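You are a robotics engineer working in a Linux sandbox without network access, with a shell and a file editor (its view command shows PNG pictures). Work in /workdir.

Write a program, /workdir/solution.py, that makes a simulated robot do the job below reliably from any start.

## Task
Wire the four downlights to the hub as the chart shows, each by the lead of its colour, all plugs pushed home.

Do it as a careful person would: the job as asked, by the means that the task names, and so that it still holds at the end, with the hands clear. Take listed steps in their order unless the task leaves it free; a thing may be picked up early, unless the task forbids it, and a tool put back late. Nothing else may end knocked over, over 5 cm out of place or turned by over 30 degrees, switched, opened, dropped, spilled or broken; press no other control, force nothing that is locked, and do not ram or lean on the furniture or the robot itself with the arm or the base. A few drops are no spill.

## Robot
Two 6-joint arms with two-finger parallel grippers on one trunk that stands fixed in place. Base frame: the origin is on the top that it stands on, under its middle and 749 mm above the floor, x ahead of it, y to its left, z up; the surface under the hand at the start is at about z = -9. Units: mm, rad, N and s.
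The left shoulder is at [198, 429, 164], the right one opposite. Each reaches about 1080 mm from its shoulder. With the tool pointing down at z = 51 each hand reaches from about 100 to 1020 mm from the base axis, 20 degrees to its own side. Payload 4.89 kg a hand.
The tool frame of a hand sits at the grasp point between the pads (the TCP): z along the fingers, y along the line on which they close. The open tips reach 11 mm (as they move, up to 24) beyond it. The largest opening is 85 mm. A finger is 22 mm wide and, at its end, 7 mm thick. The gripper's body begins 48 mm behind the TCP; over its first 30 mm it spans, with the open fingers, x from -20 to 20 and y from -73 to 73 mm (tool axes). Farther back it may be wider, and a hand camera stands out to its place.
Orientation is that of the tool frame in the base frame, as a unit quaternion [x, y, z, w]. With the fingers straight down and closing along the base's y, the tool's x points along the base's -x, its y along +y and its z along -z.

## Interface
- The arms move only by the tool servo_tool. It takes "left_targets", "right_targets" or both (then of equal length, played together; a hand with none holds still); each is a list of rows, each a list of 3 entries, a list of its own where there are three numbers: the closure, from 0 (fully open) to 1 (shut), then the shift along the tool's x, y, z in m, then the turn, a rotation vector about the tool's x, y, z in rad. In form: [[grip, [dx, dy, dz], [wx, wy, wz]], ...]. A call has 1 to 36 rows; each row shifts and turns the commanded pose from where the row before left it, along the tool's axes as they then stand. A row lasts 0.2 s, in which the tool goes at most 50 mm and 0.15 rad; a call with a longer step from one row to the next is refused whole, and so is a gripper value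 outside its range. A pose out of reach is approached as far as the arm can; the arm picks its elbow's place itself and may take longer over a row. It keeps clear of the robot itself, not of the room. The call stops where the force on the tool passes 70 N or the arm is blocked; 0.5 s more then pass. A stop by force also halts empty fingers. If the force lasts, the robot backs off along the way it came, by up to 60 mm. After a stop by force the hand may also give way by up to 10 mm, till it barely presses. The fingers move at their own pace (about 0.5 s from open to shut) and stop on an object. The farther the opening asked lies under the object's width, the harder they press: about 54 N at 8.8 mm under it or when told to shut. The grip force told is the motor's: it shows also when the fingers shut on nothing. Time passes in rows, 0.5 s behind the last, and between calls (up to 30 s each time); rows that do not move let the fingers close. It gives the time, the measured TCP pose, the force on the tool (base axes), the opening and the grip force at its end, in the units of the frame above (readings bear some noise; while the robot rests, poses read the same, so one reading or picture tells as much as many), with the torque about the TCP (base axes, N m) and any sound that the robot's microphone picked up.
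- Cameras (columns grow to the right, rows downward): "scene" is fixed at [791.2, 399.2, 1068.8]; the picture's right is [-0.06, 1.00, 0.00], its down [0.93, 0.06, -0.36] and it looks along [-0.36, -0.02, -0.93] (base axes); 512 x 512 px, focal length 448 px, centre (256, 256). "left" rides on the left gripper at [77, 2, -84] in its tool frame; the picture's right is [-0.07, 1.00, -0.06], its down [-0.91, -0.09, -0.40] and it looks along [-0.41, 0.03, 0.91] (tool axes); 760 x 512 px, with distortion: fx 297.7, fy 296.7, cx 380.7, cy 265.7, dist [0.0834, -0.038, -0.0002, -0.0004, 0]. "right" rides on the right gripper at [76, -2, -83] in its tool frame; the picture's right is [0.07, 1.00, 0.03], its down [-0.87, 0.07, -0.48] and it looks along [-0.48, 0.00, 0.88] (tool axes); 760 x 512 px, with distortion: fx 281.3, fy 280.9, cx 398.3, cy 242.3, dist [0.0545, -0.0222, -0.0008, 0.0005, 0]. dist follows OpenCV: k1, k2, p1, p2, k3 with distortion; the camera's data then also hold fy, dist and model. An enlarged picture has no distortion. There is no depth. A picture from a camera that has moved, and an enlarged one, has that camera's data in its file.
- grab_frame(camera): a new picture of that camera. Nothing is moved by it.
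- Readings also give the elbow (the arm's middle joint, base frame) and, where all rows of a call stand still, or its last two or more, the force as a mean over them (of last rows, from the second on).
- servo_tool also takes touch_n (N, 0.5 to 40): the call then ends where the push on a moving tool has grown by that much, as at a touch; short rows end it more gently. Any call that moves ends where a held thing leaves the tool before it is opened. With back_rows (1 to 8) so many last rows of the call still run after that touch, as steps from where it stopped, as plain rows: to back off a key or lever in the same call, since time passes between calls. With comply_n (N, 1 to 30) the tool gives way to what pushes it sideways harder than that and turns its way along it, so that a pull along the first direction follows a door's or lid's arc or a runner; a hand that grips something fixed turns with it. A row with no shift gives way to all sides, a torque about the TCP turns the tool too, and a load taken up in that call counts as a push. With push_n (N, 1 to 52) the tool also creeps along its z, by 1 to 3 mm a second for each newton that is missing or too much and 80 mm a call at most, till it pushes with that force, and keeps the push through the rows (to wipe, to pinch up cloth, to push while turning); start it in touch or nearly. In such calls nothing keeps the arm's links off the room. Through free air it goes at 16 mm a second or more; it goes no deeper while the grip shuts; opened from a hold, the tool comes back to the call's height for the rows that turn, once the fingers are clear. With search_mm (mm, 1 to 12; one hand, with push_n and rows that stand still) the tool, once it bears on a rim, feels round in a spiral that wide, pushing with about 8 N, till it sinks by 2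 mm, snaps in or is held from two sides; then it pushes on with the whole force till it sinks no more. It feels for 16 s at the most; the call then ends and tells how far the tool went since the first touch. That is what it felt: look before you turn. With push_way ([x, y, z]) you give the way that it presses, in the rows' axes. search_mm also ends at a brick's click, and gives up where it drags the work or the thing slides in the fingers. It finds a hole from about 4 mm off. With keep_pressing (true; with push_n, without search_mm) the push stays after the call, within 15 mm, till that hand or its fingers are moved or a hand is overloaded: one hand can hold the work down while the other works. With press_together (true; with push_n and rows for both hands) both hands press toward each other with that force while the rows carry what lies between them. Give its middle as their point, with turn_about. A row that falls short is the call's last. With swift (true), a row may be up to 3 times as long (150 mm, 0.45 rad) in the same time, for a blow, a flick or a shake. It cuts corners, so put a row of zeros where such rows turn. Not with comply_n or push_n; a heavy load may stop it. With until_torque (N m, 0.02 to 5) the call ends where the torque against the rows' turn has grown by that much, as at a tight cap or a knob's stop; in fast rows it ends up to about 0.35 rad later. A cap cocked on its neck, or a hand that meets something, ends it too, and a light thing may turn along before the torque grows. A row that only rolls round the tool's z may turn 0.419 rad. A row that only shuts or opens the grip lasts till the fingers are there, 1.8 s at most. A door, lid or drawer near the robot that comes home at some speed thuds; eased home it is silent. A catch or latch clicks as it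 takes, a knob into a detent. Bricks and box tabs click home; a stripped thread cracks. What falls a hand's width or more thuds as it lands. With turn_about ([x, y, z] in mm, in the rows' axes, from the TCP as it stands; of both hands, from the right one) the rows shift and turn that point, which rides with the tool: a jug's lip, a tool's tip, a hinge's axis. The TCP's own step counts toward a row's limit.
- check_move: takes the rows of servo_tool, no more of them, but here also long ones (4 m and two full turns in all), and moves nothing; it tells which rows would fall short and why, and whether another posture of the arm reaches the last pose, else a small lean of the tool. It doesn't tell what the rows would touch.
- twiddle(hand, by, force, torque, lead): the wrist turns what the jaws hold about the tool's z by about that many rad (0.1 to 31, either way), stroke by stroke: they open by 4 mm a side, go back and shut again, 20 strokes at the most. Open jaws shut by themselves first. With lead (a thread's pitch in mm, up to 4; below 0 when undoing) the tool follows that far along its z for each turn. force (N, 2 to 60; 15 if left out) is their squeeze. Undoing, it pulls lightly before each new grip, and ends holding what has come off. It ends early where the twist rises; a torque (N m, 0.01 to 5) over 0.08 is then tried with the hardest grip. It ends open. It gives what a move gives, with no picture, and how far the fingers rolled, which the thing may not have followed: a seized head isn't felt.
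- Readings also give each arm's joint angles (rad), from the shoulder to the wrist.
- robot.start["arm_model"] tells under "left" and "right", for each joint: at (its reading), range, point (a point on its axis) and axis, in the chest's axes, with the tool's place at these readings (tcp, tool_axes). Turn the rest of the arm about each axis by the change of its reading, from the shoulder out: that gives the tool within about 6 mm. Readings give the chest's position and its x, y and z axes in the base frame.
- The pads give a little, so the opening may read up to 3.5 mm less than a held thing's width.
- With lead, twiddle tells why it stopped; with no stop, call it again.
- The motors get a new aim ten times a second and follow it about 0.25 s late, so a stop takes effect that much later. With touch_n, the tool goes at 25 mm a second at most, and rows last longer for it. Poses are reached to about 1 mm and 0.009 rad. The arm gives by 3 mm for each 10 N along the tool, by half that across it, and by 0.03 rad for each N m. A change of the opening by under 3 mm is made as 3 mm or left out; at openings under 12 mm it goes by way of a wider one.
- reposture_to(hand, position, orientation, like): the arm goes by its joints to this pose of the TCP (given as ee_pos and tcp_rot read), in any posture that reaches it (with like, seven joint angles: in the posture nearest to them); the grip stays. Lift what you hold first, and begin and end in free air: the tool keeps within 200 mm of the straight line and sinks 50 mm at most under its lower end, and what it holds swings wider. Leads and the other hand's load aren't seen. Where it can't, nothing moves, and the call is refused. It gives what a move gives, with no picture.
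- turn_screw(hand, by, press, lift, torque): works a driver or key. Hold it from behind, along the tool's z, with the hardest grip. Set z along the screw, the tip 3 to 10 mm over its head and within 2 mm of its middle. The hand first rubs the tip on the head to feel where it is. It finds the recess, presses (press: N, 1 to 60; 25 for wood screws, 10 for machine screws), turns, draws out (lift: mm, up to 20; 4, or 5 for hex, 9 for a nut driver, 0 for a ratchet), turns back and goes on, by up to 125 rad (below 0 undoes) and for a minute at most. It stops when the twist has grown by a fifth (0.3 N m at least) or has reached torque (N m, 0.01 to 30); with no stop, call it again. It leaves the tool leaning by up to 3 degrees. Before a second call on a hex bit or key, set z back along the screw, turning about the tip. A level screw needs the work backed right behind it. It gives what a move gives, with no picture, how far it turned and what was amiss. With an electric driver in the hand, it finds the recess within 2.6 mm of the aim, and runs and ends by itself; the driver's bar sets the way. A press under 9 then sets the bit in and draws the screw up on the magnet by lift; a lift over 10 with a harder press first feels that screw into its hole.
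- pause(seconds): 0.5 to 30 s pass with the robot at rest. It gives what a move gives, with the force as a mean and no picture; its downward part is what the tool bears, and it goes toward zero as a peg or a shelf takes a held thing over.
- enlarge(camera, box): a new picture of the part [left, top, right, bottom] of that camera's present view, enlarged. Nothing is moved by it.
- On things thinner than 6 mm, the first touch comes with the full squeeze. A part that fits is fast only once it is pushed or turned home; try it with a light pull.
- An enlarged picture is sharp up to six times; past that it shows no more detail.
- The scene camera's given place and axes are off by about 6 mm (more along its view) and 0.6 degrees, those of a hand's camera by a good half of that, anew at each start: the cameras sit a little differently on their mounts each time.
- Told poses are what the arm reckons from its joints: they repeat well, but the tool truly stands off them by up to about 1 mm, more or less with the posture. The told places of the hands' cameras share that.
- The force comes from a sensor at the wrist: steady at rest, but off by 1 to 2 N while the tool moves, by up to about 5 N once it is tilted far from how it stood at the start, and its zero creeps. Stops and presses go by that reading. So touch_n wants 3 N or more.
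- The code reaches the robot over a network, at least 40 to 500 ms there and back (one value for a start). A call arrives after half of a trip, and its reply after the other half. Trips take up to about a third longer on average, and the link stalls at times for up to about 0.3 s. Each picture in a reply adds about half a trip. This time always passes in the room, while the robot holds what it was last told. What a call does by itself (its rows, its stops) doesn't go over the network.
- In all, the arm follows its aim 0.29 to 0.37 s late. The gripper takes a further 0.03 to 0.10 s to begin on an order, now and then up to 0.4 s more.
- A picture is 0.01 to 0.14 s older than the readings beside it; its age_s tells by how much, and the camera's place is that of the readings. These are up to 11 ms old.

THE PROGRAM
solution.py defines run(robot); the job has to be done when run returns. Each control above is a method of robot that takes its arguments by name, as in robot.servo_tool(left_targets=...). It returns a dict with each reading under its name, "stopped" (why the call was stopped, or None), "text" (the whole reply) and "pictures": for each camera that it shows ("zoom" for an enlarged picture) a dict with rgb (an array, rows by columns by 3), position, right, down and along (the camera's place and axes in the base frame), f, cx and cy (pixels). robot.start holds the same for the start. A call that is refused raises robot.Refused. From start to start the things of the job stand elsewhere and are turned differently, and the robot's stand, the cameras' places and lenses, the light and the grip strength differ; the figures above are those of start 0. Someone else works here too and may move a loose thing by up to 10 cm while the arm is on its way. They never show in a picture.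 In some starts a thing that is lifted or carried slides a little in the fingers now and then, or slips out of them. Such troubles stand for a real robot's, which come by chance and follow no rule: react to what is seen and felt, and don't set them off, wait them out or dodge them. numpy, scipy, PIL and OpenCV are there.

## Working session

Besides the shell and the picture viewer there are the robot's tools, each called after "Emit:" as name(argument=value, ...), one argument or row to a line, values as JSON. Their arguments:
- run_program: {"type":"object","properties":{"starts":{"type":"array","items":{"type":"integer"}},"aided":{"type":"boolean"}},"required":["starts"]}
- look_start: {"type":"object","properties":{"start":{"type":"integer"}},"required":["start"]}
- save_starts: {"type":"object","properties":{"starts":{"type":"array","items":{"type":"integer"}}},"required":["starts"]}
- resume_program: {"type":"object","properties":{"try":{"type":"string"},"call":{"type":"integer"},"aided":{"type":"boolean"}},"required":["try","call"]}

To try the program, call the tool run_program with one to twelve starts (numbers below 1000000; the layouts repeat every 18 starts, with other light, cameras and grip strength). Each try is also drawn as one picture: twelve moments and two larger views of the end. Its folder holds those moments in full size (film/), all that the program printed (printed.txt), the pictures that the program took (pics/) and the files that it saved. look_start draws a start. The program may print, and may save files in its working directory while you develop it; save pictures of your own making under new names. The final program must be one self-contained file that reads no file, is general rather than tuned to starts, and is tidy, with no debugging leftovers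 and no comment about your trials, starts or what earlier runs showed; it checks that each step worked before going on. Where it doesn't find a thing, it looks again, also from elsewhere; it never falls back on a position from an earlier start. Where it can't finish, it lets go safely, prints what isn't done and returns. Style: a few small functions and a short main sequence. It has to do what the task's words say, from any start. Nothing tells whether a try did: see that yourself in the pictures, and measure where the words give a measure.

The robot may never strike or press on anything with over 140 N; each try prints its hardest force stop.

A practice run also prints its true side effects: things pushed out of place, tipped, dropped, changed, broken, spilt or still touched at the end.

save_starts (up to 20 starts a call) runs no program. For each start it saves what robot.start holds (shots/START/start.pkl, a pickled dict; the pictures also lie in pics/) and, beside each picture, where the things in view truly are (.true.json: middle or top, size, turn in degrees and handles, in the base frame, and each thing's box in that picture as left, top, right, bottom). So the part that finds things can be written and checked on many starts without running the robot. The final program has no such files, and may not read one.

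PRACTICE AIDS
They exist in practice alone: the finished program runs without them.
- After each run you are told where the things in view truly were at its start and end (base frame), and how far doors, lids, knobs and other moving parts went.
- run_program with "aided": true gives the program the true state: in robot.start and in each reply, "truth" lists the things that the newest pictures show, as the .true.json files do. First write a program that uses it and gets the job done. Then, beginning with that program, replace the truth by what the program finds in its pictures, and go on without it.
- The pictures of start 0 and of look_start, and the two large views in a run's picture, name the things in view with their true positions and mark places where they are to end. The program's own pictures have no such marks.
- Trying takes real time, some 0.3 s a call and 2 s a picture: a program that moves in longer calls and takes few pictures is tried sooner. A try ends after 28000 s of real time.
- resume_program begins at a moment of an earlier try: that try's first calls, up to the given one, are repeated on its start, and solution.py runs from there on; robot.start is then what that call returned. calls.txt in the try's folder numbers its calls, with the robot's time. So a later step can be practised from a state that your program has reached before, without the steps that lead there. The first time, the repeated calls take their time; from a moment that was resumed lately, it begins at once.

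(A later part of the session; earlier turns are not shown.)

```bash
cd /workdir && ls && wc -l src/* && cat src/a_head.py src/d_grasp.py src/e_arm.py
```

```text
__pycache__
dev
pics
runs
shots
solution.py
src
src_v1
src_v2
start0
v
   44 src/a_head.py
  204 src/b_view.py
   26 src/b_wchart.py
  107 src/c_plug.py
   87 src/d_grasp.py
  101 src/e_arm.py
  378 src/f_job.py
  947 total
"""Wire four downlights to their hub as the chart shows.

The right hand holds the board down; the left hand looks, picks each plug and
pushes it home. Lengths are in mm, angles in degrees unless said otherwise.
"""
import itertools
from collections import Counter
from contextlib import contextmanager
from dataclasses import dataclass, replace
from functools import cache, cached_property

import cv2
import numpy as np
from scipy import ndimage
from scipy.optimize import least_squares
from scipy.spatial.transform import Rotation
from scipy.special import ndtr

UP = np.array([0.0, 0.0, 1.0])
COLOURS = ("blue", "yellow", "red", "green")
VIVID = np.float32([0.28, 0.3, 0.38, 0.21])    # from where on each stands out from grey

# The board's build at scale 1, from the middle of its top face:
# x towards its front, y along the row from light A to light D, z up.
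BOARD_HALF = (155.0, 240.0)
SOCKET_Y = {"A": -200, "B": -120.75, "1": -54.2, "2": -18.1, "3": 18.1, "4": 54.2, "C": 120.75, "D": 200}
FACE_X, SOCKET_Z, HUB_TOP = -37.2, 26.0, 50.7
LAMPS = np.array([[-113.5, SOCKET_Y[name], HUB_TOP] for name in "ABCD"])
LENS_R, BEZEL_R, RIM_R = 19.0, 25.0, 37.5
# Hub and connector boxes as (back x, from y, to y).
HUB = (-103, -79.5, 79.5)
BOXES = [(-66, y - 22.5, y + 22.5) for y in LAMPS[:, 1]]
# Where the other hand holds the board down for each socket: nearly in line with the push.
HOLD_SPOTS = {"A": (-120, -231), "B": (-113, -168), "1": (-82, -120), "2": (-113, -88),
              "3": (-88, -40), "4": (-88, -5), "C": (-88, 58), "D": (-82, 120)}

# A plug at scale 1, from the middle of its body, x towards the barrel.
BODY_HALF, BODY_SIDE, BARREL, SLEEVE = 13.0, 6.0, 9.0, 10.0

FINGERTIP = 24.0    # how far the nearly shut fingers reach beyond the TCP


class Failed(Exception):
    """A step did not work out."""


# ---------------------------------------------------------------- grasps

# What it costs to lean the hand ahead and aside; from AWKWARD on, a grasp only serves to shift a plug.
LEANS = {0: 0, -15: 1.5, -30: 5, 15: 5}
ROLLS = {0: 0, 10: 1, -10: 1, 20: 5, -20: 5, 30: 8, -30: 8}
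AWKWARD = 5


@dataclass
class Grasp:
    spot: np.ndarray
    pose: np.ndarray
    opening: float
    cost: float
    firm: bool


@cache
def finger_points(opening):
    """Points on both fingers, in tool axes."""
    rise = np.array([0, 6, 12, 18, 20, 27, 34, 41, 47, 54, 62, 72])
    thick = np.interp(rise, [18, 20, 47, 72], [7.5, 14, 32, 50])
    wide = np.interp(rise, [18, 20, 47], [11, 13.5, 19.5])
    return np.concatenate([np.column_stack([along * wide, side * (opening / 2 + thick), FINGERTIP - rise])
                           for along in (-1, -0.5, 0, 0.5, 1) for side in (-1, 1)] +
                          [np.column_stack([along * wide, side * (opening + thick) / 2, FINGERTIP - rise])
                           for along in (-1, 1) for side in (-1, -0.6, 0.6, 1)])


def grasp_spots(view, colour, plug):
    """Where a lead's end may be taken, as (spot, width, cost): on the plug, or else along the cable."""
    for along, cost in ((-2, 0), (1, 0.5), (-7, 0.5), (-12, 2)):
        yield replace(plug, origin=plug.world([along, 0, 0]), roll=0), 2 * BODY_SIDE * plug.scale, cost
    spot, bends = Frame(plug.world([-20, 0, 0]), plug.yaw), np.arange(-40, 41, 4)
    for step in range(9):
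        behind = np.array([spot.world(-7 * turn(bend)[:, 0]) for bend in bends])
        own = view.sample(view.colours, behind[None])[0, :, COLOURS.index(colour)]
        bend = own @ bends / (own.sum() + 0.5)
        spot = Frame(spot.world(-7 * turn(bend)[:, 0]), spot.yaw + bend)
        if own.max() > 0.5:
            yield spot, 7.0, 6 + 0.2 * step


def clutter(view, colour, plug, spot, points):
    """Where on a 1 mm grid round a spot other cables and other plugs lie."""
    seen = view.sample(view.colours, points)
    itself = outside_outline(view, plug, view.project(points).reshape(-1, 2)).reshape(seen.shape[:2]) < 2.5
    seen[itself | (np.abs(spot.local(points)[..., 1]) < 4), COLOURS.index(colour)] = 0
    bulky = cv2.morphologyEx(seen, cv2.MORPH_OPEN, cv2.getStructuringElement(cv2.MORPH_ELLIPSE, (7, 7)))
    return seen.max(-1), bulky.max(-1)


def grasps_at(view, board, colour, plug, spot, width, arm):
    """The ways to take a lead at a spot that keep the fingers off the fittings."""
    yaw = arm.within_wrist(np.array([*spot.origin, spot.yaw, 0, 0]))[3]
    width += 0.4 * abs(wrap(yaw - spot.yaw))
    slope = spot.pitch if abs(spot.pitch) > 3 else 0.0
    around = grid(np.arange(-20, 21), np.arange(-32, 33), 0)[:, :, 0]
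    cables, plugs = clutter(view, colour, plug, spot, spot.origin + around @ turn(yaw).T)
    for (play, aside), narrow in {(9, 0): 0, (5, 0): 0.5, (5, 1): 0.7, (5, -1): 0.7}.items():
        out = np.where(np.abs(around[..., 0]) <= 12, np.abs(around[..., 1] - aside) - (width + play) / 2, np.inf)
        between, beneath = out < 0, (out > -0.5) & (out < 8.5)
        floor = min(board.origin[2], spot.origin[2] - 4) + (4.5 if cables[beneath].sum() > 4 and width > 10 else 1)
        crowding = 120 * cables[between].mean() + 15 * cables[beneath].mean() + 0.6 * plugs[beneath].sum()
        for (lean, leaning), (roll, rolling) in itertools.product(LEANS.items(), ROLLS.items()):
            pose = arm.within_wrist(np.array([*spot.world([0, aside, 0]), yaw, np.clip(slope + lean, -40, 40), roll]))
            axes = tool_axes(pose)
            fingers = pose[:3] + (finger_points(width + play) - [0, 0, FINGERTIP]) @ axes.T
            sink = min(BODY_SIDE * plug.scale, (fingers[:, 2].min() - floor) / -axes[2, 2])
            if not in_fittings(board, fingers + sink * axes[:, 2], 1.5).any():
                yield Grasp(spot.origin, shifted(pose, (sink - FINGERTIP) * axes[:, 2]), width + play,
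                            narrow + crowding + leaning + rolling, max(leaning, rolling) < AWKWARD)


def plan_grasp(view, board, colour, plug, arm, tried):
    """The best way to take a plug, shunning the spots tried before, or None."""
    best = None
    for spot, width, cost in grasp_spots(view, colour, plug):
        extra = cost + 4 * sum(np.linalg.norm(spot.origin - place) < 4 for place in tried)
        if best and best.cost <= extra:
            continue
        for grasp in grasps_at(view, board, colour, plug, spot, width, arm):
            if not best or grasp.cost + extra < best.cost:
                best = replace(grasp, cost=grasp.cost + extra, firm=grasp.firm and cost < AWKWARD)
    return best


# ---------------------------------------------------------------- the arms

class Arm:
    """One arm, driven through poses [x, y, z, yaw, pitch, roll] (see tool_axes)."""

    def __init__(self, robot, side):
        self.robot, self.side, self.reply = robot, side, robot.start
        self.opening = 85.0
        self.heard = ""
        model = robot.start["arm_model"][side]
        self.base = np.array(model["point"][0])
        self.offset = abs(np.subtract(model["tcp"], self.base) @ model["axis"][1])
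        self.pose = self.measured

    def __getitem__(self, name):
        return np.array(self.reply[f"{self.side}_{name}"], float)

    @property
    def measured(self):
        axes = Rotation.from_quat(self["tcp_rot"]).as_matrix() * [1, -1, -1]
        yaw, pitch, roll = Rotation.from_matrix(axes).as_euler("ZYX", degrees=True)
        joints = np.degrees(self["joint angles"])
        wound = 180 + (joints[-1] - joints[0]) * (1 if self.side == "left" else -1)
        return np.array([*self["ee_pos"], wound + wrap(yaw - wound), pitch, roll])

    def within_wrist(self, pose):
        """The pose with its yaw brought into the left wrist's range there."""
        wrist = (pose[:3] - 240 * tool_axes(pose)[:, 2] - self.base)[:2]
        middle = 180 + heading(wrist) + np.degrees(np.arcsin(min(1, self.offset / np.linalg.norm(wrist))))
        return np.array([*pose[:3], middle + min(20 + wrap(pose[3] - middle - 20), 171), *pose[4:]])

    def move(self, *poses, opening=None, step=45.0, **options):
        """Go through the poses; tells whether the arm got to the end unstopped."""
        self.opening = self.opening if opening is None else opening
        path = [self.pose]
        for pose in poses:
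            change = np.asarray(pose, float) - path[-1]
            count = np.ceil(max(1, np.linalg.norm(change[:3]) / step, np.abs(change[3:]).sum() / 8.4))
            path.extend(np.linspace(path[-1], pose, int(count) + 1)[1:])
        return all(self.play(path[i:i + 37], options) for i in range(0, len(path) - 1, 36))

    def play(self, path, options):
        """One servo call along the path."""
        rows = [[1 - self.opening / 85, ((b - a)[:3] @ tool_axes(a) / 1000).tolist(),
                 Rotation.from_matrix(tool_axes(a).T @ tool_axes(b)).as_rotvec().tolist()]
                for a, b in zip(path, path[1:])]
        self.reply = self.robot.servo_tool(**{f"{self.side}_targets": rows}, **options)
        self.heard += str(self.reply.get("heard", ""))
        miss = self.measured - path[-1]
        strayed = np.linalg.norm(miss[:3]) > 2.5 or np.abs(miss[3:]).max() > 1
        if self.reply["stopped"] or set(options) - {"touch_n"}:
            self.pose = self.measured
        elif np.linalg.norm(self["wrist_force"]) > 4:
            self.pose = path[-1]
        else:
            self.pose = path[-1] + (1 if strayed else 0.3) * miss
        return not self.reply["stopped"]

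    def shift(self, vector, **options):
        return self.move(shifted(self.pose, vector), **options)

    def grip(self, opening):
        self.move(self.pose, opening=opening)
        return float(self["grip_width"])


def shifted(pose, vector):
    return pose + np.array([*vector, 0, 0, 0])


class Eye:
    """The camera on an arm's hand."""

    def __init__(self, arm):
        self.arm = arm
        view, axes = View(arm.robot.start["pictures"][arm.side]), tool_axes(arm.measured)
        self.lens = view
        self.place, self.axes = (view.position - arm["ee_pos"]) @ axes, axes.T @ view.axes
        self.error, self.white, self.vivid = np.zeros(6), np.ones(3), VIVID

    def pose_for(self, position, yaw, pitch=0.0):
        """The tool pose that puts the camera at position."""
        pose = np.array([*position, yaw, pitch, 0])
        return self.arm.within_wrist(shifted(pose, -tool_axes(pose) @ self.place))

    def look(self, points):
        """An enlarged view of the part of the room that holds the points."""
        pose = self.arm.measured
        ahead = ((np.reshape(points, (-1, 3)) - pose[:3]) @ tool_axes(pose) - self.place) @ self.axes
        pixels = self.lens.centre + self.lens.f * ahead[:, :2] / np.maximum(ahead[:, 2:], 1)
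        return View(enlarge(self.arm.robot, self.arm.side, pixels), self.error, self.white, self.vivid)


def enlarge(robot, camera, pixels):
    """An enlarged picture of the box round the pixels."""
    size = np.array(robot.start["pictures"][camera]["rgb"].shape[1::-1])
    low = np.clip(pixels.min(0), 0, size - 60)
    high = np.clip(pixels.max(0), low + 60, size)
    return robot.enlarge(camera=camera, box=[int(v) for v in (*low, *high)])["pictures"]["zoom"]
```

```bash
cd /workdir && cat src/f_job.py
```

```text
# ---------------------------------------------------------------- the job

class Job:
    """What is known of the board, and the steps that work on it."""

    def __init__(self, robot):
        self.robot = robot
        self.hand, self.holder = Arm(robot, "left"), Arm(robot, "right")
        self.eye = Eye(self.hand)
        self.board = self.hub_top = self.lamp_marks = self.plan = None
        self.chart, self.home = {}, set()
        self.tries = Counter()  # for each socket
        self.tried = []         # where the fingers have grasped
        self.held = None        # the held plug, in the axes of the upright hand

    def travel(self, pose, **options):
        """Take the empty hand to a pose, over the top of the fittings."""
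        pose = self.hand.within_wrist(np.asarray(pose, float))
        clear = self.board.world([0, 0, HUB_TOP])[2] + FINGERTIP + 25
        way = [shifted(p, (clear - p[2]) * UP) for p in (self.hand.pose, pose) if p[2] < clear]
        if not self.hand.move(*way, pose, **options):
            raise Failed("the arm was stopped on its way")

    def look_from(self, position, yaw, pitch, points):
        self.travel(self.eye.pose_for(position, yaw, pitch))
        return self.eye.look(points)

    def overview(self):
        """A view of the whole board from above."""
        board = self.board
        return self.look_from(board.world([40, 0, 460]), board.yaw + 180, -14,
                              board.world(grid([-150, 220], [-290, 290], [0, HUB_TOP])))

    def raise_hands(self):
        """Both hands up, and the holding one out to its own side."""
        for arm in (self.hand, self.holder):
            arm.shift(max(0, 360 - arm.pose[2]) * UP, opening=20)
        self.holder.move([560, -250, 340, self.holder.pose[3], 0, 0])

    def spot(self):
        """Find the board roughly, with the scene camera or else from over the table."""
        for place in (None, [450, 250], [500, 0], [450, 450]):
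            if place:
                self.hand.move(self.eye.pose_for([*place, 560], 220, -12))
            picture = enlarge(self.robot, "left" if place else "scene", np.array([[0, 0], [9999, 9999]]))
            board = spot_board(View(picture))
            log("spot", place, board and board_likeness(View(picture), board))  # DEV
            if board:
                return board
        raise Failed("the board is not to be seen")

    def feel_hub(self):
        """The height of the hub's top, by touch."""
        top = self.board.world([(HUB[0] + FACE_X) / 2, 20, HUB_TOP])
        self.travel([*top + (FINGERTIP + 30) * UP, self.board.yaw + 180, 0, 0], opening=12)
        if self.hand.shift(-55 * UP, step=2, touch_n=4):
            raise Failed("the hub is not where it seemed to be")
        return self.hand.measured[2] - FINGERTIP

    def measure_board(self):
        """Fix the board's place and the hand camera's mount from several views of the lamps."""
        board = self.board = self.spot()
        hub_top = self.hub_top or self.feel_hub()
        board.origin[2] = hub_top - HUB_TOP * board.scale
        views = []
        for y, yaw in ((-160, 180), (-160, 270), (-160, 110), (160, 90), (160, 180)):
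            pair = board.world(grid([-165, -60], [y - 100, y + 100], HUB_TOP))
            place = board.world([LAMPS[0, 0], y, HUB_TOP]) + turn(board.yaw + yaw) @ [35, 0, 150 if yaw == 180 else 190]
            views.append(self.look_from(place, board.yaw + yaw, 0, pair))
        views.append(self.overview())
        sightings = [(view.picture, see_lamps(view, board)) for view in views]
        log("lamps", [list(s[1]) for s in sightings])  # DEV
        self.board, self.eye.error = adjust(board, sightings, hub_top)
        self.eye.white = rim_colour(View(views[-1].picture, self.eye.error), self.board)
        view = self.overview()
        self.eye.vivid = vivid_against_board(view, self.board)
        self.hub_top, self.lamp_marks = hub_top, self.lamp_places(view)
        log_board(self)  # DEV

    def lamp_places(self, view):
        """Where the view shows the lamps, in the board's frame; NaN for those not found."""
        centres = [lens_centre(view, lamp, self.board.scale) for lamp in self.board.world(LAMPS)]
        return self.board.local(np.array([np.full(3, np.nan) if c is None else c for c in centres]))

    def read_chart(self):
        """The colour for each socket, from the chart that stands behind the board."""
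        board = self.board
        behind = board.world(grid([-290, -420], [-350, 350], [40, 240]))
        for place, yaw, pitch in (([-20, -20, 350], 180, -62), ([-60, -150, 330], 155, -62),
                                  ([-60, 100, 330], 195, -62), ([60, 0, 260], 180, -75)):
            chart = chart_colours(self.look_from(board.world(place), board.yaw + yaw, pitch, behind))
            if chart:
                return chart
        raise Failed("the chart can't be read")

    def holder_pose(self, spot=(-120, -285), lift=0.0):
        """The holding hand, leaning in along the row of lights, with its fingertips over a spot."""
        pose = np.array([*self.board.world([*spot, HUB_TOP]), self.board.yaw + 270, 40, 0])
        return shifted(pose, lift * UP - tool_axes(pose) @ [11, 0, FINGERTIP])

    def ready_holder(self):
        waiting = self.holder_pose(lift=20)
        self.holder.move(shifted(waiting, 170 * UP), waiting, opening=0)

    @contextmanager
    def board_held(self, socket):
        """Keep the board pressed down, so that a push into the socket can't slide it."""
        arm = self.holder
        above = self.holder_pose(HOLD_SPOTS[socket], 16)
        try:
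            arm.move(above, shifted(above, -10 * UP))
            if np.linalg.norm((arm.measured - above)[:2]) > 5 or arm.shift(-14 * UP, step=3, touch_n=4):
                raise Failed("the other hand found no hold on the board")
            arm.move(*[arm.pose] * 8, push_n=48, push_way=(-UP @ tool_axes(arm.pose)).tolist(), keep_pressing=True)
            log("hold", arm["wrist_force"] @ self.board.axes)  # DEV
            yield
        finally:
            arm.shift(15 * UP, step=5)
            arm.move([*arm.pose[:2], *above[2:]], self.holder_pose(lift=20))

    def survey(self):
        """Take a new overview, and follow the board where it has crept a little."""
        view, board = self.overview(), self.board
        now = self.lamp_places(view)
        seen = ~np.isnan(now + self.lamp_marks)[:, 0]
        was, now = self.lamp_marks[seen], now[seen]
        log("survey", seen, (now - was)[:, :2].ravel())  # DEV
        if seen.sum() < 3 or np.abs(now - was).max() > 12:
            self.lamp_marks = None
            raise Failed("the board has been moved")
        if np.abs(now - was).max() > 0.5:
            yaw = heading(now[-1] - now[0]) - heading(was[-1] - was[0])
            self.board = Frame(board.world(now.mean(0) - turn(yaw) @ was.mean(0)), board.yaw + yaw, board.scale)
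        self.plan = view

    def seat(self, socket, out=0.0):
        """A plug that is home in a socket, or that many mm out of it."""
        board = self.board
        place = board.world([FACE_X + BODY_HALF, SOCKET_Y[socket], SOCKET_Z]) + out * board.axes[:, 0]
        return Frame(place, board.yaw + 180, board.scale)

    def loose_plugs(self, colour):
        """The plugs of a colour that are in none of their sockets, from light A's side on."""
        board, view = self.board, self.plan
        points = board.origin + grid(np.arange(-110, 215), np.arange(-330, 330), BODY_SIDE)[:, :, 0] @ board.axes.T
        seats = [view.slide(self.seat(s).origin, points[0, 0, 2]) for s in self.home if self.chart[s] == colour]
        found = find_plugs(view, board, colour, points)
        log(" found", colour, [(board.local(p.origin)[:2].round().tolist(), round(wrap(p.yaw - board.yaw)), round(float(s), 2)) for p, s in found])  # DEV
        plugs = [plug for plug, _ in found if all(np.linalg.norm(plug.origin - seat) > 9 for seat in seats)]
        return sorted(plugs[:2 - len(seats)], key=lambda plug: board.local(plug.origin)[1])

    def choose(self):
        """The next socket and its plug.

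        The hub ends go first, so that the slack gathers in the middle, off the plugs still to be taken.
        Inner leads go before outer ones, so that they don't wind round each other.
        A plug that has come to the front edge doesn't wait.
        """
        choices = []
        for colour in COLOURS:
            sockets = [socket for socket in SOCKET_Y if self.chart[socket] == colour and socket not in self.home]
            plugs = self.loose_plugs(colour) if sockets else []
            if len(plugs) == 1 and self.board.local(plugs[0].origin)[1] > 0:
                sockets.reverse()
            for socket, plug in zip(sockets, plugs):
                grasp = plan_grasp(self.plan, self.board, colour, plug, self.hand, self.tried)
                out = self.board.local(plug.origin)[0]
                rank = -5 if out > BOARD_HALF[0] - 2 else out / 35 + 5 * socket.isalpha()
                choices.append((rank + 0.3 * (min(grasp.cost, 15) if grasp else 20) + self.tries[socket], socket, plug))
        log("choices", sorted((round(float(c[0]), 1), c[1]) for c in choices))  # DEV
        if not choices:
            raise Failed("no loose plug is to be seen")
        return min(choices, key=lambda choice: choice[0])[1:]

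    def inspect(self, colour, plug):
        """A loose plug's exact pose from two close views, and the one from above."""
        board = self.board
        around = plug.world(grid([-55, 45], [-45, 45], [0, 25]))
        above = np.array([*plug.origin[:2], board.world([0, 0, HUB_TOP])[2] + 150])
        aside = 70 * plug.axes[:, 1] * np.sign(plug.axes[:, 1] @ board.axes[:, 0] + 1e-6)
        side, top = (self.look_from(place, plug.yaw, -10, around) for place in (above + aside, above))
        found = find_plugs(top, board, colour, plug.origin + grid(np.arange(-45, 45), np.arange(-45, 45), 0)[:, :, 0])
        if not found:
            raise Failed(f"the {colour} plug has gone from its place")
        plug = min(found, key=lambda item: np.linalg.norm(item[0].origin - plug.origin))[0]
        guesses = [replace(plug, origin=top.slide(plug.origin, board.origin[2] + z)) for z in range(-6, 70, 2)]
        patch = grid(np.arange(-12, 13, 2), np.arange(-7, 8), 0)[:, :, 0]
        plug = max(guesses, key=lambda guess: evidence(side, board, colour, guess.world(patch))[0].sum())
        plug, misfit = fit_plug([side, top], board, colour, plug)
        log_plug("inspect", self, colour, plug, misfit)  # DEV
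        if misfit > 0.3:
            raise Failed(f"the {colour} plug can't be made out")
        return plug, top

    def pick(self, colour, plug):
        """Take a plug; tells whether the grasp is good enough to plug it in."""
        hand = self.hand
        plug, view = self.inspect(colour, plug)
        grasp = plan_grasp(view, self.board, colour, plug, hand, self.tried)
        if not grasp:
            raise Failed(f"the fingers can't get at the {colour} plug")
        log("grasp", plug.local(grasp.pose[:3]), grasp.pose[3:] - [plug.yaw, 0, 0], grasp.opening, grasp.cost, grasp.firm)  # DEV
        self.tried.append(grasp.spot)
        down = tool_axes(grasp.pose)[:, 2]
        self.travel(shifted(grasp.pose, -65 * down), opening=grasp.opening)
        hand.move(grasp.pose, touch_n=7)
        short = (grasp.pose - hand.measured)[:3] @ down
        log("down", short, hand.measured - grasp.pose, hand["wrist_force"], hand["grip_width"])  # DEV
        if short > 6:
            hand.shift(-30 * down)
            raise Failed(f"something is in the way of the {colour} plug")
        diagonal = hand.grip(0) / (2 * BODY_SIDE * plug.scale * np.sqrt(2))
        pose = hand.measured
        self.held = Frame((plug.origin - pose[:3]) @ turn(*pose[3:]) * [1, 0, 1], 0, plug.scale, plug.pitch - pose[4])
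        if abs(plug.roll - pose[5]) > 15 and diagonal > 0.8:    # taken by two edges
            self.held.roll = np.sign(plug.roll - pose[5]) * (45 - np.degrees(np.arccos(min(1, diagonal))))
        log("gripped", hand["grip_width"], self.held.origin, self.held.pitch, hand["wrist_force"])  # DEV
        return grasp.firm and self.holds_body()

    def holds_body(self):
        """Whether the fingers stand as far apart as the plug alone is wide."""
        width = 2 * BODY_SIDE * self.held.scale * np.abs(turn(0, 0, self.held.roll)[1]).sum()
        return abs(self.hand["grip_width"] - width) < 1.5

    def pose_with(self, plug):
        """The tool pose that brings the held plug to this level place."""
        pose = np.array([*plug.origin, plug.yaw, -self.held.pitch, 0])
        return shifted(pose, -turn(*pose[3:]) @ self.held.origin)

    def held_plug(self):
        pose = self.hand.measured
        return Frame(pose[:3] + turn(*pose[3:]) @ self.held.origin, pose[3], self.held.scale,
                     pose[4] + self.held.pitch, pose[5])

    def check_held(self, colour):
        """Look whether the plug still sits in the fingers as it was taken."""
        guess = self.held_plug()
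        view = self.eye.look(guess.world(grid([-35, 30], [-22, 22], [-10, 10])))
        plug, misfit = fit_plug([view], self.board, colour, guess, (3, 1, 2, 1, 5, 0.1), [FINGER_ZONE])
        slid, tipped = np.linalg.norm(plug.origin - guess.origin), abs(plug.pitch - guess.pitch)
        nose = plug.world(grid(np.arange(BODY_HALF + 1, BODY_HALF + BARREL), 0, 2)[:, :, 0])
        hooked = np.delete(view.sample(view.colours, nose), COLOURS.index(colour), axis=-1).max(-1).sum()
        log_plug("held", self, colour, plug, misfit, guess.local(plug.origin), "slid", slid, "hook", hooked, self.hand["grip_width"])  # DEV
        if misfit > 0.3 or slid > 3.2 or tipped > 10 or not self.holds_body():
            raise Failed(f"the {colour} plug has slipped in the fingers")
        if hooked > 2.5:
            raise Failed(f"a cable hangs on the {colour} plug")

    def carry(self, socket):
        """Bring the held plug over the other leads to its socket, stopping if its cable catches."""
        board, plug = self.board, self.held_plug()
        x, y, z = board.local(plug.origin)
        goal = SOCKET_Y[socket]
        far = min(1, abs(y - goal) / 160)
        lifted, front = np.array([[x + 5 * (x < 0), y, max(z, 40)], [35 + 45 * far, goal, 55 + 40 * far]])
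        corners = board.world([lifted, [*(0.6 * lifted + 0.4 * front)[:2], front[2]], front, [10, goal, 60]])
        yaw = self.hand.within_wrist(self.pose_with(self.seat(socket)))[3]
        yaws = plug.yaw + (yaw - plug.yaw) * np.array([0, 0.4, 1, 1])
        if not self.hand.move(*[self.pose_with(Frame(*stop)) for stop in zip(corners, yaws)], step=20, touch_n=4):
            raise Failed(f"the plug didn't get to socket {socket}")
        log("carried", self.hand["wrist_force"] @ board.axes)  # DEV

    def push(self, home):
        """Push the held plug on towards this tool pose, giving way sideways; tells how far it stayed off."""
        hand, board = self.hand, self.board
        barrel = BARREL * board.scale
        hand.heard, rest, give = "", hand["wrist_force"], np.zeros(3)
        for out in np.arange(barrel - 1, -25, -2.5):
            hand.move(shifted(home, board.axes @ (give + [out, 0, 0])))
            force = (hand["wrist_force"] - rest) @ board.axes
            to_go = (hand.measured - home)[:3] @ board.axes[:, 0]
            log("  push", round(out, 1), (hand.measured - home)[:3] @ board.axes, force, hand.heard)  # DEV
            too_hard = np.linalg.norm(force) > np.interp(to_go, [4, barrel - 1.5], [52, 18])
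            if "snap" in hand.heard or too_hard or to_go < -4:
                break
            give += 0.1 * force * [0, 1, 2]
        hand.move(hand.measured)
        return to_go

    def insert(self, socket):
        """Push the held plug home while the board is held; if it misses the hole, aim higher and lower."""
        hand, board = self.hand, self.board
        home = hand.within_wrist(self.pose_with(self.seat(socket)))
        before = shifted(home, (BARREL * board.scale + 5) * board.axes[:, 0])
        if not hand.move([*before[:2], hand.pose[2], *before[3:]], before, touch_n=8):
            raise Failed(f"something is in the way of socket {socket}")
        with self.board_held(socket):
            for lift in (0, 2.5, -2.5):
                hand.move(shifted(before, lift * UP))
                to_go = self.push(shifted(home, lift * UP))
                if "snap" in hand.heard:
                    self.home.add(socket)
                    return
                hand.move(shifted(before, lift * UP), step=5)
                if to_go < BARREL - 2:
                    break
        raise Failed(f"the plug didn't go into socket {socket}")

    def let_go(self):
        hand = self.hand
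        hand.grip(hand["grip_width"] + 8)
        self.held = None
        hand.shift(-45 * tool_axes(hand.pose)[:, 2], step=15)

    def lay_down(self, colour):
        """Put the held plug on the board nearby, clear of the other leads."""
        board, plug = self.board, self.held_plug()
        if self.hand["grip_width"] > 1.5:
            points = board.world(grid(np.arange(20, 120, 2), np.arange(-220, 220, 2), BODY_SIDE)[:, :, 0])
            others = np.delete(self.plan.sample(self.plan.colours, points), COLOURS.index(colour), axis=-1)
            room = 2 * ndimage.distance_transform_edt(others.max(-1) < 0.2)
            score = np.minimum(room, 26) - 0.12 * np.linalg.norm(points[..., :2] - self.hand.pose[:2], axis=-1)
            pose = self.hand.within_wrist(self.pose_with(Frame(points.reshape(-1, 3)[score.argmax()], plug.yaw)))
            away = shifted(self.hand.pose, board.axes @ [5, 0, max(0, 25 - board.local(plug.origin)[2])])
            if self.hand.move(away, shifted(pose, 20 * UP), touch_n=3):
                self.hand.move(pose, touch_n=4)
        self.let_go()

    def plug_in(self, socket, plug):
        """Take a plug and push it home; where that fails, it is laid down again."""
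        colour = self.chart[socket]
        log("=== plug", socket, colour)  # DEV
        self.tries[socket] += 1
        try:
            if not self.pick(colour, plug):
                raise Failed(f"the {colour} plug has to be taken anew")
            if np.linalg.norm(self.held_plug().origin - self.seat(socket, 5).origin) > 7:
                self.carry(socket)
                self.check_held(colour)
            self.insert(socket)
            self.let_go()
        finally:
            if self.held:
                self.lay_down(colour)

    def verify(self):
        """Look at each plug from close by, and strike out those that are not home."""
        board = self.board
        for group in ("AB", "1234", "CD"):
            seats = np.array([self.seat(socket).origin for socket in group])
            around = seats[:, None] + grid([-45, 45], [-45, 45], 0).reshape(-1, 3) @ board.axes.T
            view = self.look_from(seats.mean(0) + board.axes @ [15, 0, 200], board.yaw + 180, -14, around)
            for socket in group:
                seat = self.seat(socket)
                plug, misfit = fit_plug([view], board, self.chart[socket], seat, (5, 1, 0.1, 2, 0.1, 0.1))
                log("verify", socket, seat.local(plug.origin), misfit)  # DEV
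                if misfit > 0.3 or seat.local(plug.origin)[0] < -2:
                    self.home.discard(socket)

    def next_step(self):
        """Do the next part of the job; tells whether all is done."""
        if self.lamp_marks is None:
            self.raise_hands()
            self.measure_board()
            self.ready_holder()
        self.chart = self.chart or self.read_chart()
        self.survey()
        if self.home == set(SOCKET_Y):
            self.verify()
            return self.home == set(SOCKET_Y)
        self.plug_in(*self.choose())
        return False


def run(robot):
    job = Job(robot)
    for _ in range(24):
        try:
            if job.next_step():
                break
        except (Failed, robot.Refused) as trouble:
            print("Trying again:", trouble)
            log("FAILED", trouble)  # DEV
    job.raise_hands()
    missing = [socket for socket in SOCKET_Y if socket not in job.home]
    print(f"Not done: no plug is home in {', '.join(missing)}." if missing else "All eight plugs are home.")
```

```bash
cd /workdir && cat src/b_view.py src/b_wchart.py src/c_plug.py; ls dev runs; ls runs/015* | head -30
```

```text
# ---------------------------------------------------------------- geometry

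def turn(yaw, pitch=0.0, roll=0.0):
    """Axes turned by yaw, then nose down by pitch, then rolled."""
    return Rotation.from_euler("ZYX", [yaw, pitch, roll], degrees=True).as_matrix()


def tool_axes(pose):
    """Tool axes of a pose [x, y, z, yaw, pitch, roll]; upright means fingers down."""
    return turn(*pose[3:]) * [1, -1, -1]


def wrap(angle):
    return (angle + 180) % 360 - 180


def heading(vector):
    return np.degrees(np.arctan2(vector[1], vector[0]))


def grid(xs, ys, zs):
    return np.stack(np.meshgrid(xs, ys, zs, indexing="ij"), -1).astype(float)


@dataclass
class Frame:
    """Place, turn and scale of a thing."""
    origin: np.ndarray
    yaw: float
    scale: float = 1.0
    pitch: float = 0.0
    roll: float = 0.0

    @property
    def axes(self):
        return turn(self.yaw, self.pitch, self.roll)

    def world(self, points):
        return self.origin + self.scale * np.asarray(points, float) @ self.axes.T

    def local(self, points):
        return (points - self.origin) @ self.axes / self.scale


class View:
    """An undistorted picture; mount_error is the camera's shift (mm) and turn (rad)."""

    def __init__(self, picture, mount_error=np.zeros(6), white=np.ones(3), vivid=VIVID):
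        self.picture = picture
        told = np.column_stack([picture[k] for k in ("right", "down", "along")])
        self.position = picture["position"] + told @ mount_error[:3]
        self.axes = told @ Rotation.from_rotvec(mount_error[3:]).as_matrix()
        self.f = picture["f"]
        self.centre = np.array([picture["cx"], picture["cy"]]) - 0.5
        self.white, self.vivid = white, vivid

    @cached_property
    def rgb(self):
        return (self.picture["rgb"] / self.white).astype(np.float32)

    @cached_property
    def vividness(self):
        """How vivid each of COLOURS is in each pixel."""
        r, g, b = cv2.split(cv2.GaussianBlur(self.rgb, (0, 0), 0.7))
        top = np.maximum(np.maximum(r, g), b) + 8
        return np.dstack([b - (r + g) / 2, np.minimum(r, 1.2 * g) - 1.3 * b,
                          r - np.maximum(g, b), g - np.maximum(r, b)]) / top[..., None]

    @cached_property
    def colours(self):
        """How much each pixel has each of COLOURS, from 0 to 1."""
        return np.clip(0.5 + (self.vividness - self.vivid) / 0.18, 0, 1)

    def project(self, points):
        ahead = (np.asarray(points, float) - self.position) @ self.axes
        return self.centre + self.f * ahead[..., :2] / np.maximum(ahead[..., 2:], 1.0)

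    def sample(self, image, points):
        """The image at a 2-D array of world points; 0 outside the picture."""
        return cv2.remap(image, self.project(points).astype(np.float32), None, cv2.INTER_LINEAR)

    def slide(self, points, z):
        """The points moved along their lines of sight to height z."""
        rays = points - self.position
        return self.position + rays * (z - self.position[2]) / rays[..., 2:]


def peaks(score, window, least):
    """Indices of the local maxima above least, best first."""
    found = np.argwhere((score == ndimage.maximum_filter(score, window)) & (score > least))
    return found[np.argsort(-score[tuple(found.T)])]


# ---------------------------------------------------------------- the board

def paint_lamp(radius):
    """Rough colours of a lamp at these distances from its middle."""
    shades = np.float32([[210, 200, 130], [90, 80, 70], [210, 210, 210], [80, 70, 60]])
    return shades[np.searchsorted([LENS_R, BEZEL_R, RIM_R], radius)]


def board_likeness(view, board):
    """How well the picture matches the lamps, and the boxes and hub before them, at this place."""
    points = grid(np.arange(-156, -30, 2), np.arange(-244, 245, 2), HUB_TOP)[:, :, 0]
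    model = paint_lamp(np.linalg.norm(points[:, :, None] - LAMPS, axis=-1).min(-1))
    x, y = points[..., 0], points[..., 1]
    for (back, left, right), shade in [(HUB, 70)] + [(box, 180) for box in BOXES]:
        model[(x > back) & (x < FACE_X) & (y > left) & (y < right)] = shade
    seen = view.sample(view.rgb, board.world(points))
    front = x[:, 0] > BOXES[0][0]
    pairs = [(seen[~front], model[~front]), (cv2.blur(seen[front], (13, 13)), cv2.blur(model[front], (13, 13)))]
    return np.mean([cv2.matchTemplate(a, b, cv2.TM_CCOEFF_NORMED) for a, b in pairs])


def in_fittings(board, points, margin=0.0):
    """Which points lie in the hub, a connector box or the row of lamps."""
    x, y, z = np.moveaxis(board.local(points), -1, 0)
    inside = (x < LAMPS[0, 0] + RIM_R + margin) & (np.abs(y) < BOARD_HALF[1] + margin)
    for _, left, right in [HUB] + BOXES:
        inside |= (x < FACE_X + margin) & (y > left - margin) & (y < right + margin)
    return inside & (z < HUB_TOP + margin)


def spot_board(view, top=5.0):
    """The board's rough place from pairs of lamp-like spots, or None."""
    points = grid(np.arange(-100, 1100, 2), np.arange(-700, 1000, 2), top + LAMPS[0, 2])[:, :, 0]
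    seen = view.sample(view.rgb, points)
    radius = np.hypot(*np.mgrid[-44:45:2, -44:45:2])
    score = np.max([cv2.matchTemplate(seen, cv2.blur(paint_lamp(radius / s), (2, 2)), cv2.TM_CCOEFF_NORMED)
                    for s in (0.92, 1.0, 1.08, 1.16, 1.24)], axis=0)
    spots = [points[i + 22, j + 22] for i, j in peaks(score, 15, 0.4)[:8]]
    boards = []
    for (p, q), (a, b) in itertools.product(itertools.permutations(spots, 2), itertools.combinations(LAMPS, 2)):
        board = Frame(p, heading(q - p) - 90, np.linalg.norm(q - p) / np.linalg.norm(b - a))
        if 0.85 < board.scale < 1.3:
            boards.append(Frame(board.world(-a), board.yaw, board.scale))
    best = max(boards, key=lambda board: board_likeness(view, board), default=None)
    return best if best and board_likeness(view, best) > 0.5 else None


def lens_centre(view, guess, scale):
    """The middle of the lamp's lens near guess (at guess's height), or None."""
    span = np.arange(-64, 65.0)
    points = guess + scale * grid(span, span, 0)[:, :, 0]
    model = paint_lamp(np.hypot(*np.mgrid[-28:29, -28:29]))
    score = cv2.matchTemplate(view.sample(view.rgb, points), model, cv2.TM_CCOEFF_NORMED)
    i, j = np.unravel_index(score.argmax(), score.shape)
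    centre, radius = points[i + 28, j + 28], scale * LENS_R
    spokes = np.array([turn(angle)[:, 0] for angle in range(0, 360, 4)])
    for reach in (4.5, 3, 2):
        radii = radius + np.arange(-reach, reach, 0.1)
        profile = view.sample(view.rgb, centre + spokes[:, None] * radii[:, None])
        change = np.linalg.norm(ndimage.gaussian_filter1d(profile, 5, axis=1, order=1), axis=-1)
        edge = spokes[:, :2] * radii[change.argmax(1), None]
        fit = least_squares(lambda c: np.linalg.norm(edge - c[:2], axis=1) - c[2],
                            [0, 0, radius], loss="cauchy", f_scale=0.1 * reach)
        centre, radius = centre + [*fit.x[:2], 0], fit.x[2]
    is_round = np.mean(np.abs(fit.fun) < 0.5) > 0.7 and abs(radius / scale - LENS_R) < 3.5
    return centre if is_round and score.max() > 0.3 else None


def see_lamps(view, board):
    """The lamps found near where board puts them, as {index: pixel}."""
    centres = [lens_centre(view, lamp, board.scale) for lamp in board.world(LAMPS)]
    return {i: view.project(c) for i, c in enumerate(centres) if c is not None}


def adjust(board, sightings, hub_top):
    """Board and camera mount error that fit the lamp sightings and the felt hub top."""
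    def unpack(x):
        return Frame(np.array([x[0], x[1], hub_top - HUB_TOP * x[3]]), x[2], x[3]), x[4:]

    def misses(x):
        frame, error = unpack(x)
        out = [0.3 * error / [3, 3, 7, 0.007, 0.007, 0.007]]
        for picture, lamps in sightings:
            view = View(picture, error)
            out += [(view.project(frame.world(LAMPS[i])) - pixel) * 200 / view.f for i, pixel in lamps.items()]
        return np.concatenate(out)

    start = [*board.origin[:2], board.yaw, board.scale, *np.zeros(6)]
    fit = least_squares(misses, start, loss="soft_l1", f_scale=0.5, x_scale="jac")
    log("adjust", np.std(fit.fun), np.abs(fit.fun).max())  # DEV
    counts = Counter(i for _, lamps in sightings for i in lamps)
    if min(counts[i] for i in range(len(LAMPS))) < 2 or np.mean(np.abs(fit.fun) > 1.5) > 0.06:
        raise Failed("the views of the board don't agree")
    return unpack(fit.x)


def rim_colour(view, board):
    """The colour cast of the lamps' white rims."""
    around = 31 * np.array([turn(angle)[:, 0] for angle in range(0, 360, 5)])
    seen = view.sample(view.rgb, board.world(LAMPS[:, None] + around)).reshape(-1, 3)
    seen = seen[seen.min(1) > 0]
    seen = seen[seen.max(1) <= max(245, np.percentile(seen.max(1), 10))]
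    return np.median(seen / seen.mean(1, keepdims=True), axis=0)


def vivid_against_board(view, board):
    """From which vividness on each colour stands out from the board's own."""
    points = board.world(grid(np.arange(0, 140, 3), np.arange(-220, 220, 3), 0)[:, :, 0])
    return np.maximum(VIVID, 0.2 + np.median(view.sample(view.vividness, points), axis=(0, 1)))


# ---------------------------------------------------------------- the chart

def chart_colours(view):
    """The colour that the chart gives each socket, or None.

    A line just under the chart's terminals crosses all eight wire ends in the sockets' order.
    """
    strength = view.vividness / [0.2, 0.29, 0.28, 0.13]
    labels = np.uint8((strength.argmax(-1) + 1) * (strength.max(-1) > 1))
    height, width = labels.shape
    votes = Counter()
    for angle in range(-40, 41):
        turned = cv2.getRotationMatrix2D((width / 2, height / 2), angle, 1)
        for row in cv2.warpAffine(labels, turned, (width, height), flags=cv2.INTER_NEAREST):
            starts = 1 + np.flatnonzero((row[1:] > 0) & (row[:-1] == 0))
            for i in range(len(starts) - 7):
                ends, gaps = row[starts[i:i + 8]].tolist(), np.diff(starts[i:i + 8])
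                if len(set(ends[2:6])) == len(set(ends[:2] + ends[6:])) == 4 and gaps.max() < 4 * gaps.min():
                    votes[tuple(ends)] += 1
    log("chart", votes)  # DEV
    for ends, count in votes.most_common(1):
        if count >= max(15, 0.8 * votes.total()):
            return {socket: COLOURS[end - 1] for socket, end in zip(SOCKET_Y, ends)}
    return None


# ---------------------------------------------------------------- the plugs

def rings(*sections):
    """Points round a plug's axis, for each (x, radius)."""
    return np.array([turn(0, 0, angle) @ [x, radius, 0] for angle in range(0, 360, 30) for x, radius in sections])


def rounded_box(half, radius):
    ways = grid([0, 1], [0, 1], [0, 1]).reshape(-1, 3)[1:]
    corner = np.array(half) + radius * (ways / np.linalg.norm(ways, axis=1)[:, None] - 1)
    return (grid([-1, 1], [-1, 1], [-1, 1]).reshape(-1, 1, 3) * corner).reshape(-1, 3)


COLOURED_PARTS = (rounded_box([BODY_HALF, BODY_SIDE, BODY_SIDE], 1.6),
                  rings((3 - BODY_HALF, 4.4), (-BODY_HALF - SLEEVE, 2.5)))
# What a fit leaves out: the barrel, the cable and, of a held plug, what the fingers shade or mirror.
BARREL_ZONE = rings((BODY_HALF, 2.7), (BODY_HALF + BARREL, 2.7))
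CABLE_ZONE = rings((-BODY_HALF - SLEEVE - 2, 2), (-45, 12))
FINGER_ZONE = grid([-9, 8], [-20, 20], BODY_SIDE).reshape(-1, 3)


def outside_outline(view, plug, pixels, parts=COLOURED_PARTS):
    """How far each pixel lies outside the outline of a plug's convex parts, in mm."""
    distances = []
    for part in parts:
        corners = view.project(plug.world(part))
        hull = corners[cv2.convexHull(corners.astype(np.float32), returnPoints=False)[:, 0]]
        normals = (np.roll(hull, -1, axis=0) - hull)[:, ::-1] * [1, -1]
        normals /= np.linalg.norm(normals, axis=1)[:, None] + 1e-9
        distances.append((normals @ pixels.T - (normals * hull).sum(1)[:, None]).max(0))
    return np.min(distances, axis=0) * abs((plug.origin - view.position) @ view.axes[:, 2]) / view.f


def evidence(view, board, colour, points):
    """At each point: how much of the colour shows, and how far the view there is unhindered."""
    seen = view.sample(view.colours, points)
    own = seen[..., COLOURS.index(colour)]
    free = np.clip(1 + own - seen.sum(-1), 0, 1) * view.sample(view.rgb, points).any(-1)
    for height in (20, 35, HUB_TOP - 0.1):
        z = board.world([0, 0, height])[2]
        free[in_fittings(board, view.slide(points, z)) & (z > points[..., 2])] = 0
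    return own, np.maximum(ndimage.minimum_filter(free, 3), ndimage.minimum_filter(own, 3))


def find_plugs(view, board, colour, points):
    """Plugs of a colour on a level 1 mm grid of points, as (plug, score), best first."""
    own, free = evidence(view, board, colour, points)
    vote = np.pad((2 * own - 1) * free, 45)
    offsets = grid(np.arange(-34, 35), np.arange(-34, 35), 0)[:, :, 0] / board.scale
    stencils = []
    for angle in range(0, 360, 10):
        x, y, _ = np.moveaxis(offsets @ turn(angle), -1, 0)
        body = (np.abs(x) < BODY_HALF) & (np.abs(y) < BODY_SIDE)
        tail = (x < -BODY_HALF - 3) & (x > -31) & (np.abs(y) < 1.8)
        nose = (x > BODY_HALF + 3) & (x < BODY_HALF + 10) & (np.abs(y) < BODY_SIDE)
        flanks = (x < BODY_HALF) & (x > -28) & (np.abs(y) < 12) & (np.abs(y) > np.where(x < -16, 5, 8))
        stencils.append(np.float32(sum(weight * part / part.sum() for weight, part in
                                       ((0.5, body), (0.15, tail), (-0.15, nose), (-0.2, flanks)))))
    found = []
    for i, j in peaks(cv2.GaussianBlur(own, (0, 0), 4.5), 21, 0.4)[:6]:
        scores = np.array([cv2.matchTemplate(vote[i:i + 91, j:j + 91], s, cv2.TM_CCORR) for s in stencils])
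        k, di, dj = np.unravel_index(scores.argmax(), scores.shape)
        rows, columns = points[1, 0] - points[0, 0], points[0, 1] - points[0, 0]
        place = points[i, j] + (di - 11) * rows + (dj - 11) * columns
        found.append((Frame(place, heading(rows) + 10 * k, board.scale), scores.max()))
    found.sort(key=lambda item: -item[1])
    return [(plug, score) for n, (plug, score) in enumerate(found) if score > 0.4
            and all(np.linalg.norm(plug.origin - better.origin) > 11 for better, _ in found[:n])]


def outline_evidence(view, board, colour, plug, ignore):
    """Pixels on and round a plug, how much of its colour each shows, and how much each counts.

    Where the colour runs on well past the outline, a cable hides the edge.
    """
    span = np.arange(-40, 40, 0.5)
    points = plug.origin + grid(span, span, 0)[:, :, 0]
    own, free = evidence(view, board, colour, points)
    pixels = view.project(points).reshape(-1, 2)
    outside = outside_outline(view, plug, pixels).reshape(own.shape)
    free[ndimage.binary_dilation((own > 0.5) & (outside > 2), iterations=6) & (outside > -0.3)] = 0
    near = (outside.ravel() < 4) & (outside_outline(view, plug, pixels, (BARREL_ZONE, CABLE_ZONE, *ignore)) > 1)
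    return pixels[near], cv2.GaussianBlur(own, (0, 0), 1).ravel()[near], ndimage.minimum_filter(free, 3).ravel()[near]


def fit_plug(views, board, colour, guess, slack=(10, 10, 10, 20, 15, 10), ignore=()):
    """The plug near guess whose outline best fits the views, and the share that doesn't fit.

    slack is how far guess may be off: along its x, y, z and in yaw, pitch, roll.
    """
    def moved(x):
        return Frame(guess.origin + guess.axes @ x[:3], guess.yaw + x[3], guess.scale,
                     guess.pitch + x[4], guess.roll + x[5])

    def cover(x):
        return ndtr(-np.concatenate([outside_outline(v, moved(x), p) for v, p in zip(views, pixels)]) / 0.55)

    change = np.zeros(6)
    for _ in range(4):
        pixels, own, free = zip(*(outline_evidence(view, board, colour, moved(change), ignore) for view in views))
        own, free = np.concatenate(own), np.concatenate(free)
        change = least_squares(lambda x: np.append(free * (cover(x - 100) - own), 2 * (x - 100) / slack),
                               change + 100, diff_step=1e-4, method="lm", ftol=1e-3, max_nfev=100).x - 100
    covered = free * cover(change)
    return moved(change), 1 - np.minimum(covered, own).sum() / (covered.sum() + 1)
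dev:
base.py
build.sh
drift.py
e1.py
e2.py
e3.py
e4.py
e5.py
e6.py
e7.py
ed.py
forces.py
geo.py
lf.sh
lg.sh
lib.py
m1.py
m2.py
mk.py
mont.py
ov.py
pv.py
t1.py
t10.py
t11.py
t12.py
t13.py
t14.py
t15.py
t16.py
t2.py
t3.py
t4.py
t5.py
t6.py
t7.py
t8.py
t9.py
wrap.py

runs:
003_start0
004_start0
005_start0
006_start0
007_start19
007_start2
007_start9
008_start0
008_start5
009_start5
010_start15
010_start3
011_start10
011_start15
011_start5
011_start8
012_start10
012_start15
012_start3
012_start9
013_start0
013_start1
013_start13
013_start16
013_start17
013_start2
013_start3
013_start4
013_start5
013_start6
013_start7
013_start8
014_start0
014_start1
014_start10
014_start13
014_start16
014_start17
014_start2
014_start4
014_start5
014_start6
014_start7
014_start8
015_start0
015_start1
015_start10
015_start11
015_start12
015_start14
015_start16
015_start4
015_start5
015_start6
015_start7
015_start9
runs/015_start0:
cal.pkl
calls.txt
film
film.png
fits.pkl
log.txt
p004.pkl
p008.pkl
p010.pkl
p012.pkl
p014.pkl
p016.pkl
p018.pkl
p020.pkl
p023.pkl
p025.pkl
p027.pkl
p029.pkl
p034.pkl
p051.pkl
p053.pkl
p055.pkl
p060.pkl
p078.pkl
p080.pkl
p082.pkl
p087.pkl
p104.pkl
p106.pkl
```

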